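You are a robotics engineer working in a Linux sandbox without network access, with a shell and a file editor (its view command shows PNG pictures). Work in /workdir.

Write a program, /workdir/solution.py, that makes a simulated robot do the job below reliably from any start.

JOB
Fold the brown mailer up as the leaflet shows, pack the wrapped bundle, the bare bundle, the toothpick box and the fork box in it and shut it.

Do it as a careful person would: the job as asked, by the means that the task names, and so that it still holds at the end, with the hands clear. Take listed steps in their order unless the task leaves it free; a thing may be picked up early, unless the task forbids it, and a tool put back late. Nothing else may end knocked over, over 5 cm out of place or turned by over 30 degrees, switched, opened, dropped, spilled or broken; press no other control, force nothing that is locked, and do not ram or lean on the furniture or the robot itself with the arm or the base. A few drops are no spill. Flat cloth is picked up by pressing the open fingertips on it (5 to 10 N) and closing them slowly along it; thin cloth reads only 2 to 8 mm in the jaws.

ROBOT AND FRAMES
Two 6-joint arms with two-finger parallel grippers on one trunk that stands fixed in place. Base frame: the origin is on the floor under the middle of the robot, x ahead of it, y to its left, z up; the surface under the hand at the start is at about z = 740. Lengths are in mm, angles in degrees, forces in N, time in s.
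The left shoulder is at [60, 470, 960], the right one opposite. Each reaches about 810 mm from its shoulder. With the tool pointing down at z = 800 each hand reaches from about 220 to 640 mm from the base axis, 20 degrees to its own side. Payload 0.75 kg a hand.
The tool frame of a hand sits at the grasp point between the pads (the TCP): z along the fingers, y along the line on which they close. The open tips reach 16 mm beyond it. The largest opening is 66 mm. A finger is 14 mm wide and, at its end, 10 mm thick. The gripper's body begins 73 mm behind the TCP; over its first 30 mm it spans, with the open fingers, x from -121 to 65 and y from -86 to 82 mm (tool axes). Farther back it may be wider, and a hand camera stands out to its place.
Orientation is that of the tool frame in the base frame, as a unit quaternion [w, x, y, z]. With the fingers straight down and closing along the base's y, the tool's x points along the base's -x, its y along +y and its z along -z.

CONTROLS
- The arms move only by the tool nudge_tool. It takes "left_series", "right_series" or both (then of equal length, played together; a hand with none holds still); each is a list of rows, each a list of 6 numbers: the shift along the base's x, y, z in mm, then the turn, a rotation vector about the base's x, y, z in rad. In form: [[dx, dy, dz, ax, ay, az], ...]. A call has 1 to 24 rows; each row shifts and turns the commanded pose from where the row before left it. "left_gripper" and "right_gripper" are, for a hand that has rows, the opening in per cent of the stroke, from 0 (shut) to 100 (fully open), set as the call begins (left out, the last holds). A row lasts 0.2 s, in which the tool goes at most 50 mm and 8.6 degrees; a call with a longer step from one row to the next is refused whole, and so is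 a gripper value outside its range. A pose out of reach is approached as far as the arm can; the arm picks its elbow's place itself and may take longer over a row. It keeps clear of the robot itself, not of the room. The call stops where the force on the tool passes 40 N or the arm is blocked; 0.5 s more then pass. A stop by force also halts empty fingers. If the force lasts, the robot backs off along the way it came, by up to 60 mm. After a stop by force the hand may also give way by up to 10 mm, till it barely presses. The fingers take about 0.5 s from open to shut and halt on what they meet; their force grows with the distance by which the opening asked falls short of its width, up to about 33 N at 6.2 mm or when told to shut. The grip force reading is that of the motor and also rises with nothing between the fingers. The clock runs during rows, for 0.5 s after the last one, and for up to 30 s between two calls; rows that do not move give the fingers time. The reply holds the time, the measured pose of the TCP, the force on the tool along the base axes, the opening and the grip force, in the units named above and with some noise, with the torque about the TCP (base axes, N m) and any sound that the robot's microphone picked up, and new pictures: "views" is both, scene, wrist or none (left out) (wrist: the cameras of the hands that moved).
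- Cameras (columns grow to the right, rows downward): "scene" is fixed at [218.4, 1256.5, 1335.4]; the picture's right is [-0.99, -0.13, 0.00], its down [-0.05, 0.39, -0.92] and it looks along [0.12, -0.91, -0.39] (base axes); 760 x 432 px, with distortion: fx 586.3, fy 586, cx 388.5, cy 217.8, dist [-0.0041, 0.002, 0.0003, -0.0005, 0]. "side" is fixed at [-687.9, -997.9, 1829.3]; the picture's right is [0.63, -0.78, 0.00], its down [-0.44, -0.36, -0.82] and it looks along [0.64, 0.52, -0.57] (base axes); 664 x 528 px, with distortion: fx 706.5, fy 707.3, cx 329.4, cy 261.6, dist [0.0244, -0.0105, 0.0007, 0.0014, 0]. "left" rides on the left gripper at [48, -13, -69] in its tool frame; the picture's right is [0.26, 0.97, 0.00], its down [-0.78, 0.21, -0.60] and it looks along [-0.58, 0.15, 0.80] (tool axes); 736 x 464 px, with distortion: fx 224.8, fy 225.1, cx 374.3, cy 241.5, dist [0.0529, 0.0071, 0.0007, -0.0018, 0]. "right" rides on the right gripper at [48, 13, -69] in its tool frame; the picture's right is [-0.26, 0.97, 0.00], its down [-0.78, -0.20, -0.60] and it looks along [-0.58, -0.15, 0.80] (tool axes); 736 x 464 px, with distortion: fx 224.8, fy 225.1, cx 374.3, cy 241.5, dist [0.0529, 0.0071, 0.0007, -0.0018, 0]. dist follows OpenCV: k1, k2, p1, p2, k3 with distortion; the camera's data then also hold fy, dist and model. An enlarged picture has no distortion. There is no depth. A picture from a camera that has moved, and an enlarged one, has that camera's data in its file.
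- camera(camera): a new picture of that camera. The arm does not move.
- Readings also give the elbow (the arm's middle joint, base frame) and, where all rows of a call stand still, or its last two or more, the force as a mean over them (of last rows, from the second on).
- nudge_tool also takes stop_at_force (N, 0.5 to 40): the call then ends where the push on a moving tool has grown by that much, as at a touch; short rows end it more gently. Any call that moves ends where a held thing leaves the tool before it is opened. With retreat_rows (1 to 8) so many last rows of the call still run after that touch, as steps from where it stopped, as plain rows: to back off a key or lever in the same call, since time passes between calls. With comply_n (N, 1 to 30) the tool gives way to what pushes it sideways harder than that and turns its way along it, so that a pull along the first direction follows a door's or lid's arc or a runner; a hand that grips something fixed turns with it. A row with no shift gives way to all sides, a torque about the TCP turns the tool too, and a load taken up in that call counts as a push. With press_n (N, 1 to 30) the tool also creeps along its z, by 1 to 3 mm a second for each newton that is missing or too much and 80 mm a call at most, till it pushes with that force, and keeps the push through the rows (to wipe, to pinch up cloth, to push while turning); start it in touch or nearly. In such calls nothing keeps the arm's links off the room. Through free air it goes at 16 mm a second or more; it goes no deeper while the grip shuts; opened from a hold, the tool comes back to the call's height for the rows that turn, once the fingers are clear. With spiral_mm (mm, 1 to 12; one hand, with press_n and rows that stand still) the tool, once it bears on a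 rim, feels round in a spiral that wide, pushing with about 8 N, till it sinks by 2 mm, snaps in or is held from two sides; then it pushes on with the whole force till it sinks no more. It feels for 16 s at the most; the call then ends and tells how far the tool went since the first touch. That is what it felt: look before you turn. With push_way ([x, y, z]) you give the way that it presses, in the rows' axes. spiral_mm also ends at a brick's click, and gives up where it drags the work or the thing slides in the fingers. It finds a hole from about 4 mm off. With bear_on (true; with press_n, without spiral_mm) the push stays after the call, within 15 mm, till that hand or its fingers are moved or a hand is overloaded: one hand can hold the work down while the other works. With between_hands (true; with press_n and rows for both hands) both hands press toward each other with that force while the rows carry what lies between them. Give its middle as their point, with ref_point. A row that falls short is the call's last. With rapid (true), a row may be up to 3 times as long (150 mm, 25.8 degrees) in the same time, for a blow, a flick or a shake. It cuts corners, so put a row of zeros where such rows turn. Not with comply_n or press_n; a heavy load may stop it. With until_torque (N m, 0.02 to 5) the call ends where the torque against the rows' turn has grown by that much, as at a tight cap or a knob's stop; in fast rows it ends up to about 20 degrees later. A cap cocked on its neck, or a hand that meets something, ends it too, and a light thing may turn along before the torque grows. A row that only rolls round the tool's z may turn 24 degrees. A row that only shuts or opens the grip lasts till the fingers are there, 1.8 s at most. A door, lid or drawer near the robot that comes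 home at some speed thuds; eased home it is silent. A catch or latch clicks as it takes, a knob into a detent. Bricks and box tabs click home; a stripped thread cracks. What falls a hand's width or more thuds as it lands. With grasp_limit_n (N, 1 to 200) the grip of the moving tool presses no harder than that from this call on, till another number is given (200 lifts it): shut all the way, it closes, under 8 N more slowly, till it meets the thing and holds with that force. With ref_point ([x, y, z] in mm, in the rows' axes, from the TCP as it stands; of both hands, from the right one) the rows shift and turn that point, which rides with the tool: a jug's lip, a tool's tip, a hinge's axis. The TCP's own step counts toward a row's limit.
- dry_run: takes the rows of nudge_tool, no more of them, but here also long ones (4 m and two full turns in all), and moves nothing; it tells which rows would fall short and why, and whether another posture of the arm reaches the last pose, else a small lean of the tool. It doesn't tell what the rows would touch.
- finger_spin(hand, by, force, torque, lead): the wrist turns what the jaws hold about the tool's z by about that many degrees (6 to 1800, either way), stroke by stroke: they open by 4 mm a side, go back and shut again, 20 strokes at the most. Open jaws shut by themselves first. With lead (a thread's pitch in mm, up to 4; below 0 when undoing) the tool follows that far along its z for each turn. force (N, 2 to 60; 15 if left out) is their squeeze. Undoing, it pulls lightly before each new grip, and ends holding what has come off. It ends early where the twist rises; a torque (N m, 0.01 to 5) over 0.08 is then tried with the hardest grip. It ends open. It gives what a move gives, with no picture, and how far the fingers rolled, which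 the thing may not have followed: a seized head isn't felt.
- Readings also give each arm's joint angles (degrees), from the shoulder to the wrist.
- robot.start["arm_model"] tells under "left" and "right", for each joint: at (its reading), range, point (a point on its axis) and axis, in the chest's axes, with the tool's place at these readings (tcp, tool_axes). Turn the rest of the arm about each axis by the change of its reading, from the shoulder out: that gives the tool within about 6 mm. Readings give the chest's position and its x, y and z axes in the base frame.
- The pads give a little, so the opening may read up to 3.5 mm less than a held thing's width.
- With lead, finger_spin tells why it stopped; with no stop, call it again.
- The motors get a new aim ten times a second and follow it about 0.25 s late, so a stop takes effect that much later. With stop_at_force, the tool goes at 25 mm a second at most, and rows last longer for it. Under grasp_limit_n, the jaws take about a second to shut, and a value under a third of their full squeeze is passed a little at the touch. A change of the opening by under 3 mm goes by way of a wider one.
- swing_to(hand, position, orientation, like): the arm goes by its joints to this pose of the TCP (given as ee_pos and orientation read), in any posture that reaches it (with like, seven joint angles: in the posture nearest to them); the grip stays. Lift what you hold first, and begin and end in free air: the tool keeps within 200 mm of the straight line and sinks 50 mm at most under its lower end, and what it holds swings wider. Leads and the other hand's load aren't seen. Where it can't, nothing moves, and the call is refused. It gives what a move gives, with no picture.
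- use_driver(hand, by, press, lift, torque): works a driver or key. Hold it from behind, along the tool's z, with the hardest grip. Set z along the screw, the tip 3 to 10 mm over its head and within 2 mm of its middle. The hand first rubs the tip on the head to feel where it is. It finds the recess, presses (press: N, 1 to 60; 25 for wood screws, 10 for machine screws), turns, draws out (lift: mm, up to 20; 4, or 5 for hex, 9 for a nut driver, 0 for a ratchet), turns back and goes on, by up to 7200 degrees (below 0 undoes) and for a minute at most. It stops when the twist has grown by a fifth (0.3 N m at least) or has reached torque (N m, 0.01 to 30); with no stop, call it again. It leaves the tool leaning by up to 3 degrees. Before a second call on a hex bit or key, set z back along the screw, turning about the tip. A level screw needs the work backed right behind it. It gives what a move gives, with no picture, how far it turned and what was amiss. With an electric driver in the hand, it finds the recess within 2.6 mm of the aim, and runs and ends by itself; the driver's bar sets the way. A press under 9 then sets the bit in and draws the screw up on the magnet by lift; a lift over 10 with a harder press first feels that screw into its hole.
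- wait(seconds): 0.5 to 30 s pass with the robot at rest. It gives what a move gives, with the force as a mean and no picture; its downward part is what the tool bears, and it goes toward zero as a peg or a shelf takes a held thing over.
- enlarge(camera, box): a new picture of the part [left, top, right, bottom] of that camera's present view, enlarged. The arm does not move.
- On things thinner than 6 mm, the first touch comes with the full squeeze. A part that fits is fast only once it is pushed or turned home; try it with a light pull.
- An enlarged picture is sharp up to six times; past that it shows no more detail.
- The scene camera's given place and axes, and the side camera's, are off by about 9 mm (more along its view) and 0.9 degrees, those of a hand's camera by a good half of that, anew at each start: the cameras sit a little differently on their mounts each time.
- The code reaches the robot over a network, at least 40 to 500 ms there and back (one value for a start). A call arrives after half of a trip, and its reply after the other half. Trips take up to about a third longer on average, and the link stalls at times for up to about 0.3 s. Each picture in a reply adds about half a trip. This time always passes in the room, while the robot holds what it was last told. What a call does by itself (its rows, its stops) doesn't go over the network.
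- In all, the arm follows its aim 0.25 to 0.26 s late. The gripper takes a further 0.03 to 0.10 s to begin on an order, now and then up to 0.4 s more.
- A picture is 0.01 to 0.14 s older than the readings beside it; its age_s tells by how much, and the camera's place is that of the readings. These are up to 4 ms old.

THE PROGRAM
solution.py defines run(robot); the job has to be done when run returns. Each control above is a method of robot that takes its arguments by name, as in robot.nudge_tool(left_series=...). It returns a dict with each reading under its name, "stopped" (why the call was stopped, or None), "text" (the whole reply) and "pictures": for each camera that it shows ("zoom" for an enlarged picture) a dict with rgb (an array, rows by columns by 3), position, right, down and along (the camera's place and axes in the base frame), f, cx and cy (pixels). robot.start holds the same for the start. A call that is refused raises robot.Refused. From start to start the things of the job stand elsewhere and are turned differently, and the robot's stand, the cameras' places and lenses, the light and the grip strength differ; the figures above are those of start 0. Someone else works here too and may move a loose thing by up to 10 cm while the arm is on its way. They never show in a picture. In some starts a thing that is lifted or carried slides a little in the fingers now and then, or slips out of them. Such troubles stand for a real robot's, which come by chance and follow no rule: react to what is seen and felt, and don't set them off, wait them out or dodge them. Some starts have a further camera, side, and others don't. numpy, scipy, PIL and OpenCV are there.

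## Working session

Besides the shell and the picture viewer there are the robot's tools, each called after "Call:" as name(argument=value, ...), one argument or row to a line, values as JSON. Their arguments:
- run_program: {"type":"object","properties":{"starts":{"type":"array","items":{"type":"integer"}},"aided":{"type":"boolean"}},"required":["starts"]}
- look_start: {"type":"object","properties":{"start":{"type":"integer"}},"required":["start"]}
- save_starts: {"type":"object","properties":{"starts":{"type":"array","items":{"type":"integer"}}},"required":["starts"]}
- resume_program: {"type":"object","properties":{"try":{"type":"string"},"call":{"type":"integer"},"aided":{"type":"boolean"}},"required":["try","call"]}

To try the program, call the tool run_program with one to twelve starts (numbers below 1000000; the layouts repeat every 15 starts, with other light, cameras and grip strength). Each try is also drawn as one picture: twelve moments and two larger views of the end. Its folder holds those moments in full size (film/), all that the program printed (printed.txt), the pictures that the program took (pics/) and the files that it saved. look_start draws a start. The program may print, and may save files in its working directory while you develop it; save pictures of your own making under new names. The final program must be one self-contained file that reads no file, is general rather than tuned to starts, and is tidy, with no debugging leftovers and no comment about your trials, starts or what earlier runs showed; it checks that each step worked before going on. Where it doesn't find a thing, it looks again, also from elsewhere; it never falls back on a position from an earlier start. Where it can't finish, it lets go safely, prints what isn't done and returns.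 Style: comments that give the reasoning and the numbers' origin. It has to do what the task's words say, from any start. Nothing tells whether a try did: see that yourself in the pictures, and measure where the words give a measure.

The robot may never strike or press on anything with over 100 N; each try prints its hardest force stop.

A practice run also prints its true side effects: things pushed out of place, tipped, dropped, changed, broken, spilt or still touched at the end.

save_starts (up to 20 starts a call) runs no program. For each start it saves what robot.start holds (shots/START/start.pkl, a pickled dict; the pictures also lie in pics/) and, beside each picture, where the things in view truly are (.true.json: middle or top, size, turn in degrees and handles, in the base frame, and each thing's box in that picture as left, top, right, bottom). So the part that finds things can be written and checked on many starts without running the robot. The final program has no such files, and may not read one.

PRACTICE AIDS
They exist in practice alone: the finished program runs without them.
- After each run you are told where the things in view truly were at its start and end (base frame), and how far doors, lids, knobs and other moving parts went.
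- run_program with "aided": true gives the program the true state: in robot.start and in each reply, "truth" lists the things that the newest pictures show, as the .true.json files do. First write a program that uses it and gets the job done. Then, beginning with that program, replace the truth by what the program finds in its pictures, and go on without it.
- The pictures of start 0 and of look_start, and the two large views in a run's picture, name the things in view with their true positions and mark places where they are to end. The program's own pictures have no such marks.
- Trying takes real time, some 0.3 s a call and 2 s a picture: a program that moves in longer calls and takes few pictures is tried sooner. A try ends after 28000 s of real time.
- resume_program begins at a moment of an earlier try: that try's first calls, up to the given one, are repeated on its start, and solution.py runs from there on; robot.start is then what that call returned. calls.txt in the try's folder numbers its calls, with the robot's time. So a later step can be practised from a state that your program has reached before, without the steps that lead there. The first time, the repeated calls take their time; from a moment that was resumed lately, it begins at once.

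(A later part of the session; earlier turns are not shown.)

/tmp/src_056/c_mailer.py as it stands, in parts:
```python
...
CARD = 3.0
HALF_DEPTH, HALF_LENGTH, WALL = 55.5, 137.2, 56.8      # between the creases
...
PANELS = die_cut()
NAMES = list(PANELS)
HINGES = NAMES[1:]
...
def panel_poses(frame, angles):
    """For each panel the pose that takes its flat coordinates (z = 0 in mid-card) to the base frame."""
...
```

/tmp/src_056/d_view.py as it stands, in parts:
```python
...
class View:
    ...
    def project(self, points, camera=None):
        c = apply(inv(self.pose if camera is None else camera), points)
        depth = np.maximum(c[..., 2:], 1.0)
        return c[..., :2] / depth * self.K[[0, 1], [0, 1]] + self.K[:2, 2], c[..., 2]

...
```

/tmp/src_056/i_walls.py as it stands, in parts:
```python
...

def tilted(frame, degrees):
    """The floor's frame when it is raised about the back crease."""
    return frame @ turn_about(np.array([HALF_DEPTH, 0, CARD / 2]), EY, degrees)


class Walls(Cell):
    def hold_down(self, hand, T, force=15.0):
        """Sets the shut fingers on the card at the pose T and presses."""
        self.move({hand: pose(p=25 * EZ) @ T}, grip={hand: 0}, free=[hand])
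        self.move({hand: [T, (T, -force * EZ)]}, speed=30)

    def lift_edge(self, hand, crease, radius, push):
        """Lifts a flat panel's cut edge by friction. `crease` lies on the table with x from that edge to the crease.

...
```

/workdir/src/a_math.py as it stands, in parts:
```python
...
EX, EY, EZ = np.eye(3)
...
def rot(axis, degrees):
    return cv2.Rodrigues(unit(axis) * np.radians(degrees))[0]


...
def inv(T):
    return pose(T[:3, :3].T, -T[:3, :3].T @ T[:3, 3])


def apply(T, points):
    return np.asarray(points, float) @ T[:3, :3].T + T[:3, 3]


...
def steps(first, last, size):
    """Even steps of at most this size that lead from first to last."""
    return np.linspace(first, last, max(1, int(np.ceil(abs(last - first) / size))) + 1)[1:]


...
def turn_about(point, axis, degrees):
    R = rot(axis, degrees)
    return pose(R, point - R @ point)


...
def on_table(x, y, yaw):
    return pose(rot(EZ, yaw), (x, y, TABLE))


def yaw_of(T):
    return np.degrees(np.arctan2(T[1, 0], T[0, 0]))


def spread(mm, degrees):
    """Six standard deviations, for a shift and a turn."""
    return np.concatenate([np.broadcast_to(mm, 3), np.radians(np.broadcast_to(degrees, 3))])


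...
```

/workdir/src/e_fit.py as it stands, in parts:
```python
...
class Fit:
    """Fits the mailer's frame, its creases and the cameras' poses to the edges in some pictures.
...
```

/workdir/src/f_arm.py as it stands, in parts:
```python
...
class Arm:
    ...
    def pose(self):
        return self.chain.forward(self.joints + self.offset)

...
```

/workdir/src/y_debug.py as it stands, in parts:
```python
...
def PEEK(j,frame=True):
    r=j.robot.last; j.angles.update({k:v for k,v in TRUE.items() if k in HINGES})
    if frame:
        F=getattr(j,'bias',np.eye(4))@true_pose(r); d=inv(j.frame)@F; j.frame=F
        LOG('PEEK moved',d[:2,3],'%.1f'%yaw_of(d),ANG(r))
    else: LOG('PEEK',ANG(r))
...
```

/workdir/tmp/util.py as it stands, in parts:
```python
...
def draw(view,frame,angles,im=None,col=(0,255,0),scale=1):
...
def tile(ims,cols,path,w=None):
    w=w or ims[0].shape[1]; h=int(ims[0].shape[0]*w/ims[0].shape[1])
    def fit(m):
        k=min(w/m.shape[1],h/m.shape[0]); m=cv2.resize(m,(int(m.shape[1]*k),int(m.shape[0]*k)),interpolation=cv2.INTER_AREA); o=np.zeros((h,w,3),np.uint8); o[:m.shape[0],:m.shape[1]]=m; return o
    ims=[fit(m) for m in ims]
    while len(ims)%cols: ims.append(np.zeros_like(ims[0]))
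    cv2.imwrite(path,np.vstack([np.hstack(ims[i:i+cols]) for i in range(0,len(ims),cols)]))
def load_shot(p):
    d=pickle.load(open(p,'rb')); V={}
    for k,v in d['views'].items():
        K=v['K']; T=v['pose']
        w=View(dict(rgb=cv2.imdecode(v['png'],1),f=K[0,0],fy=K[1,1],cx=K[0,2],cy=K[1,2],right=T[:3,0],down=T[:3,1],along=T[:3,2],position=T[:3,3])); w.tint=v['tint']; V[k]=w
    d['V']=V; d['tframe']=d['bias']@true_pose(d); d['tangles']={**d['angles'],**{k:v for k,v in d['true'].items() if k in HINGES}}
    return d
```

View /workdir/tmp/p.png

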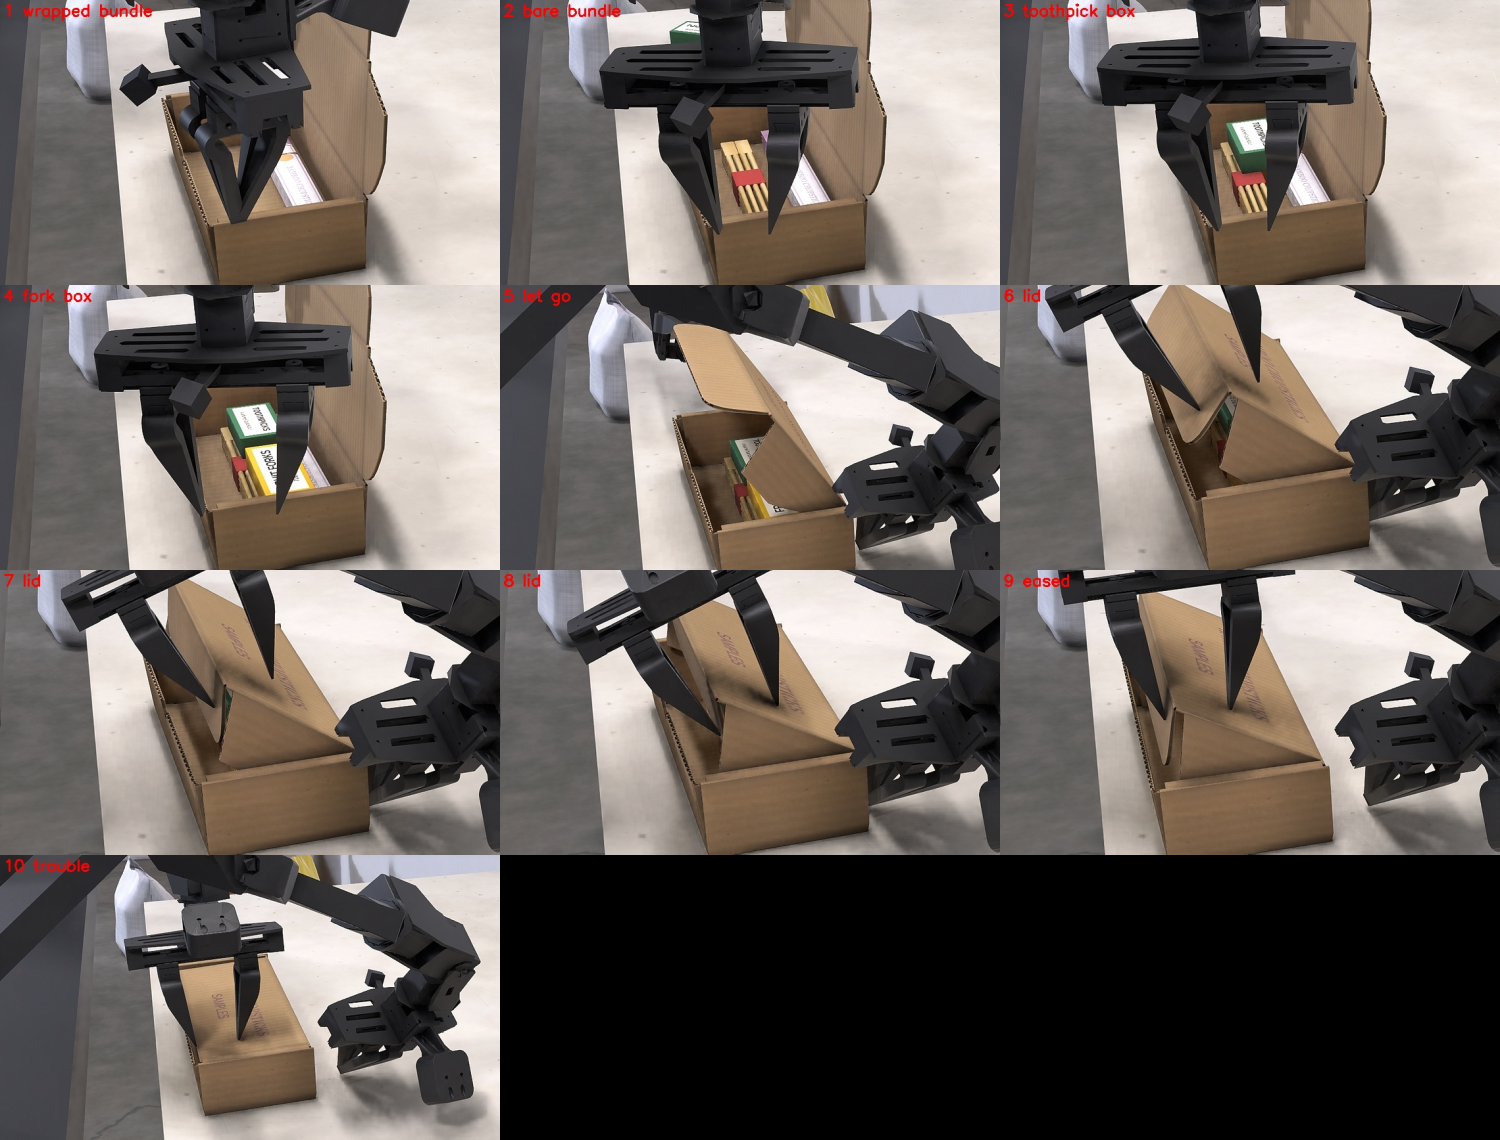

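```bash
cd /workdir
cat > src/e_shape.py <<'EOF'


def dense_outline(name):
    corners = np.array(PANELS[name][3], float)
    points = [a + s * (b - a) for a, b in zip(corners, np.roll(corners, -1, 0)) for s in steps(0, 1, 25 / np.linalg.norm(b - a))]
    return np.column_stack([points, np.zeros(len(points))])


OUTLINES = {name: dense_outline(name) for name in NAMES}


def tilted(frame, degrees):
    """The floor's frame when it is raised about the back crease."""
    return frame @ turn_about(np.array([HALF_DEPTH, 0, CARD / 2]), EY, degrees)


def moved(state, name, by):
    """A state (frame on the table, angles) with one thing changed. "rock" is the floor's tilt about the back crease;
    "lift" raises the floor while the back wall stays."""
    frame, angles = state
    if name in ("x", "y", "yaw"):
        return frame @ pose(rot(EZ, by * (name == "yaw")), (by * (name == "x"), by * (name == "y"), 0)), angles
    return frame, {**angles, **{part: angles[part] + by for part in (("rock", "back") if name == "lift" else (name,))}}


class Silhouette:
    """Compares the mailer's shape with the card-coloured areas of some pictures, at half size."""

    def __init__(self, views, frame):
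        self.views, self.maps = views, []
        for view in views:
            warm, green = view.warm[::2, ::2] - view.tint[0], view.green[::2, ::2] - view.tint[1]
            card = (warm > 0.22) & (warm < 0.8) & (np.abs(green - 0.02) < 0.09)
            ground = (warm < 0.16) & (view.light[::2, ::2] > view.dark)
            size = 2 * np.linalg.norm(view.pose[:3, 3] - frame[:3, 3]) / view.K[0, 0]
            self.maps.append((card.astype(np.float32) - ground, size))

    def masks(self, state):
        poses = panel_poses(tilted(state[0], state[1]["rock"]), state[1])
        points = np.concatenate([apply(poses[name], OUTLINES[name]) for name in NAMES])
        ends = np.cumsum([len(OUTLINES[name]) for name in NAMES])[:-1]
        for view, (card, _) in zip(self.views, self.maps):
            mask = np.zeros(card.shape, np.uint8)
            for outline in np.split(np.clip(view.project(points)[0] * 4, -30000, 30000).astype(np.int32), ends):
                cv2.fillPoly(mask, [outline], 1, shift=3)
            yield mask

    def score(self, state):
        """The area of card that the shape covers, less that of other things (mm^2)."""
        return sum(card[mask > 0].sum() * size ** 2 for mask, (card, size) in zip(self.masks(state), self.maps))

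    def misfit(self, state):
        """The share of a 20 mm band on either side of the shape's outline that has the wrong colour."""
        wrong = seen = 0.0
        for mask, (card, size) in zip(self.masks(state), self.maps):
            depth = (cv2.distanceTransform(mask, cv2.DIST_L2, 3) - cv2.distanceTransform(1 - mask, cv2.DIST_L2, 3)) * size
            band = (np.abs(depth) > 4) & (np.abs(depth) < 20)
            wrong += (card * depth < 0)[band].sum() * size ** 2
            seen += (card != 0)[band].sum() * size ** 2
        return wrong / seen if seen > 3000 else 1.0

    def search(self, state, ranges):
        """Scans one unknown after another, ever more finely. A change must gain 25 mm^2 for each mm or degree,
        so what no picture shows stays as expected."""
        change = dict.fromkeys(ranges, 0.0)
        for scale in (1, 0.6, 0.25, 0.08):
            for name, reach in ranges.items():
                tries = [by for by in np.linspace(-1, 1, 13) * scale * reach if self.possible(moved(state, name, by))] or [0.0]
                by = max(tries, key=lambda by: self.score(moved(state, name, by)) - 25 * abs(change[name] + by))
                state, change[name] = moved(state, name, by), change[name] + by
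        return state

    @staticmethod
    def possible(state):
        angles = state[1]
        return -5 <= min(angles.values()) and max(angles.values()) <= 140 and angles["rock"] <= angles["back"] + 5


def find_mailer(views, state, loose):
    """The mailer's state and its misfit. `loose` tells how far (degrees) which creases may be from those expected."""
    shape = Silhouette(views, state[0])
    best = shape.search(state, {**loose, "x": 18, "y": 18, "yaw": 6})
    if shape.misfit(best) > 0.06:
        best = max(best, shape.search(state, {"x": 120, "y": 120, "yaw": 36, **loose}), key=shape.score)
    frame, angles = best
    raised = angles["rock"] > 4
    angle_sd = {name: 5.0 if name in loose else 1.0 for name in HINGES}
    fit = Fit(views, tilted(frame, angles["rock"]), angles, spread(4, (0.1, 3, 1.5)) if raised else spread((4, 4, 0.3), (0.1, 0.3, 1.5)),
              {**angle_sd, "back": 3.0}, [spread(1.5, 0.25 if view.K[0, 0] < 400 else 0.03) for view in views], (8, 5, 3, 3))
    rock = np.degrees(np.arcsin(-fit.frame[2, 0])) * raised
    frame = fit.frame @ inv(tilted(np.eye(4), rock))
    state = on_table(*frame[:2, 3], yaw_of(frame)), {**fit.angles, "rock": rock}
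    return state, shape.misfit(state)
EOF
python3 - <<'EOF'
s=open('/workdir/src/i_walls.py').read()
a=s.index('def tilted'); b=s.index('class Walls')
open('/workdir/src/i_walls.py','w').write(s[:a]+s[b:])
EOF
cat > tmp/t_look.py <<'EOF'
exec(open('/workdir/tmp/util.py').read())
rng=np.random.default_rng(0); ims=[]
for p in sorted(glob.glob('/workdir/runs/07[012]_start4/shot_*')):
    d=load_shot(p); ta={**d['tangles'],'rock':0.0}; V=list(d['V'].values()); P0=[v.pose for v in V]
    for trial,(mm,deg) in enumerate(((4,1),(60,12))):
        for v,T in zip(V,P0): v.pose=T
        loose={k:40 for k in ('back','lid','tuck','left wing','right wing')}
        a={k:v+(rng.normal()*6 if k in loose else 0) for k,v in ta.items()}; a={k:max(v,-4) for k,v in a.items()}
        F=d['tframe']@pose(rot(EZ,rng.normal()*deg),np.append(rng.normal(size=2)*mm,0))
        t=time.time(); (f,an),mis=find_mailer(V,(F,a),loose); e=inv(d['tframe'])@f
        print(p[14:],trial,'%.3f'%mis,e[:2,3].round(1),'%.1f'%yaw_of(e),' '.join('%s %.0f(%.0f)'%(k,an[k]-ta[k],a[k]-ta[k]) for k in loose),'%.1fs'%(time.time()-t))
    if d['tag'] in ('wingsmid','broken'):
        for v in V: ims.append(draw(v,f,an))
tile(ims,2,'/workdir/tmp/p.png',736)
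EOF
python3 tmp/t_look.py
```

```text
070_start4/shot_01_wings0.pkl 0 0.007 [4.1 0.2] -0.2 back 1(1) lid -1(-1) tuck 0(4) left wing 0(1) right wing -6(-3) 1.2s
070_start4/shot_01_wings0.pkl 1 0.007 [4.1 0.1] -0.2 back 1(-4) lid -1(-3) tuck 0(-3) left wing 0(0) right wing -10(-14) 2.4s
070_start4/shot_02_wings1.pkl 0 0.005 [6.4 0.8] -0.1 back 3(-3) lid -4(-2) tuck 12(2) left wing 7(6) right wing -1(-1) 1.0s
070_start4/shot_02_wings1.pkl 1 0.007 [6.7 0.8] 0.1 back 3(5) lid -2(1) tuck -3(-3) left wing -6(-6) right wing -3(-3) 1.8s
071_start4/shot_01_wingsmid.pkl 0 0.016 [5.9 0.3] 0.3 back -6(-1) lid 7(3) tuck -1(1) left wing -4(2) right wing -4(-4) 0.8s
071_start4/shot_01_wingsmid.pkl 1 0.019 [5.  0.2] 0.4 back -6(-8) lid 8(9) tuck 6(8) left wing -4(5) right wing 2(2) 1.6s
071_start4/shot_02_parked.pkl 0 0.022 [ 2.4 -0. ] -0.0 back 1(11) lid -0(8) tuck -2(2) left wing -7(-7) right wing -2(-0) 1.2s
071_start4/shot_02_parked.pkl 1 0.022 [ 2.4 -0. ] -0.0 back 1(3) lid -0(4) tuck -4(-3) left wing -4(-4) right wing -5(-3) 2.1s
072_start4/shot_01_packed.pkl 0 0.008 [5.5 1. ] -0.2 back -0(2) lid 1(-2) tuck 1(10) left wing 0(8) right wing 0(4) 1.1s
072_start4/shot_01_packed.pkl 1 0.033 [5.5 0.6] -0.1 back 1(6) lid -2(-4) tuck 19(11) left wing 10(-4) right wing 1(-4) 2.0s
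072_start4/shot_02_wings.pkl 0 0.018 [5.2 0.4] -0.3 back 1(1) lid -1(-3) tuck 0(-2) left wing -8(-7) right wing -10(-8) 1.1s
072_start4/shot_02_wings.pkl 1 0.020 [5.4 0.7] -0.2 back 0(-5) lid 1(10) tuck -1(-2) left wing 5(9) right wing -4(-3) 2.1s
072_start4/shot_03_broken.pkl 0 0.002 [3.6 0.1] -0.1 back 1(1) lid -1(-4) tuck -2(-8) left wing -8(-8) right wing 3(3) 1.3s
072_start4/shot_03_broken.pkl 1 0.002 [3.4 0.4] -0.1 back 1(5) lid -1(-8) tuck -2(-4) left wing 4(4) right wing -13(-14) 1.6s
```

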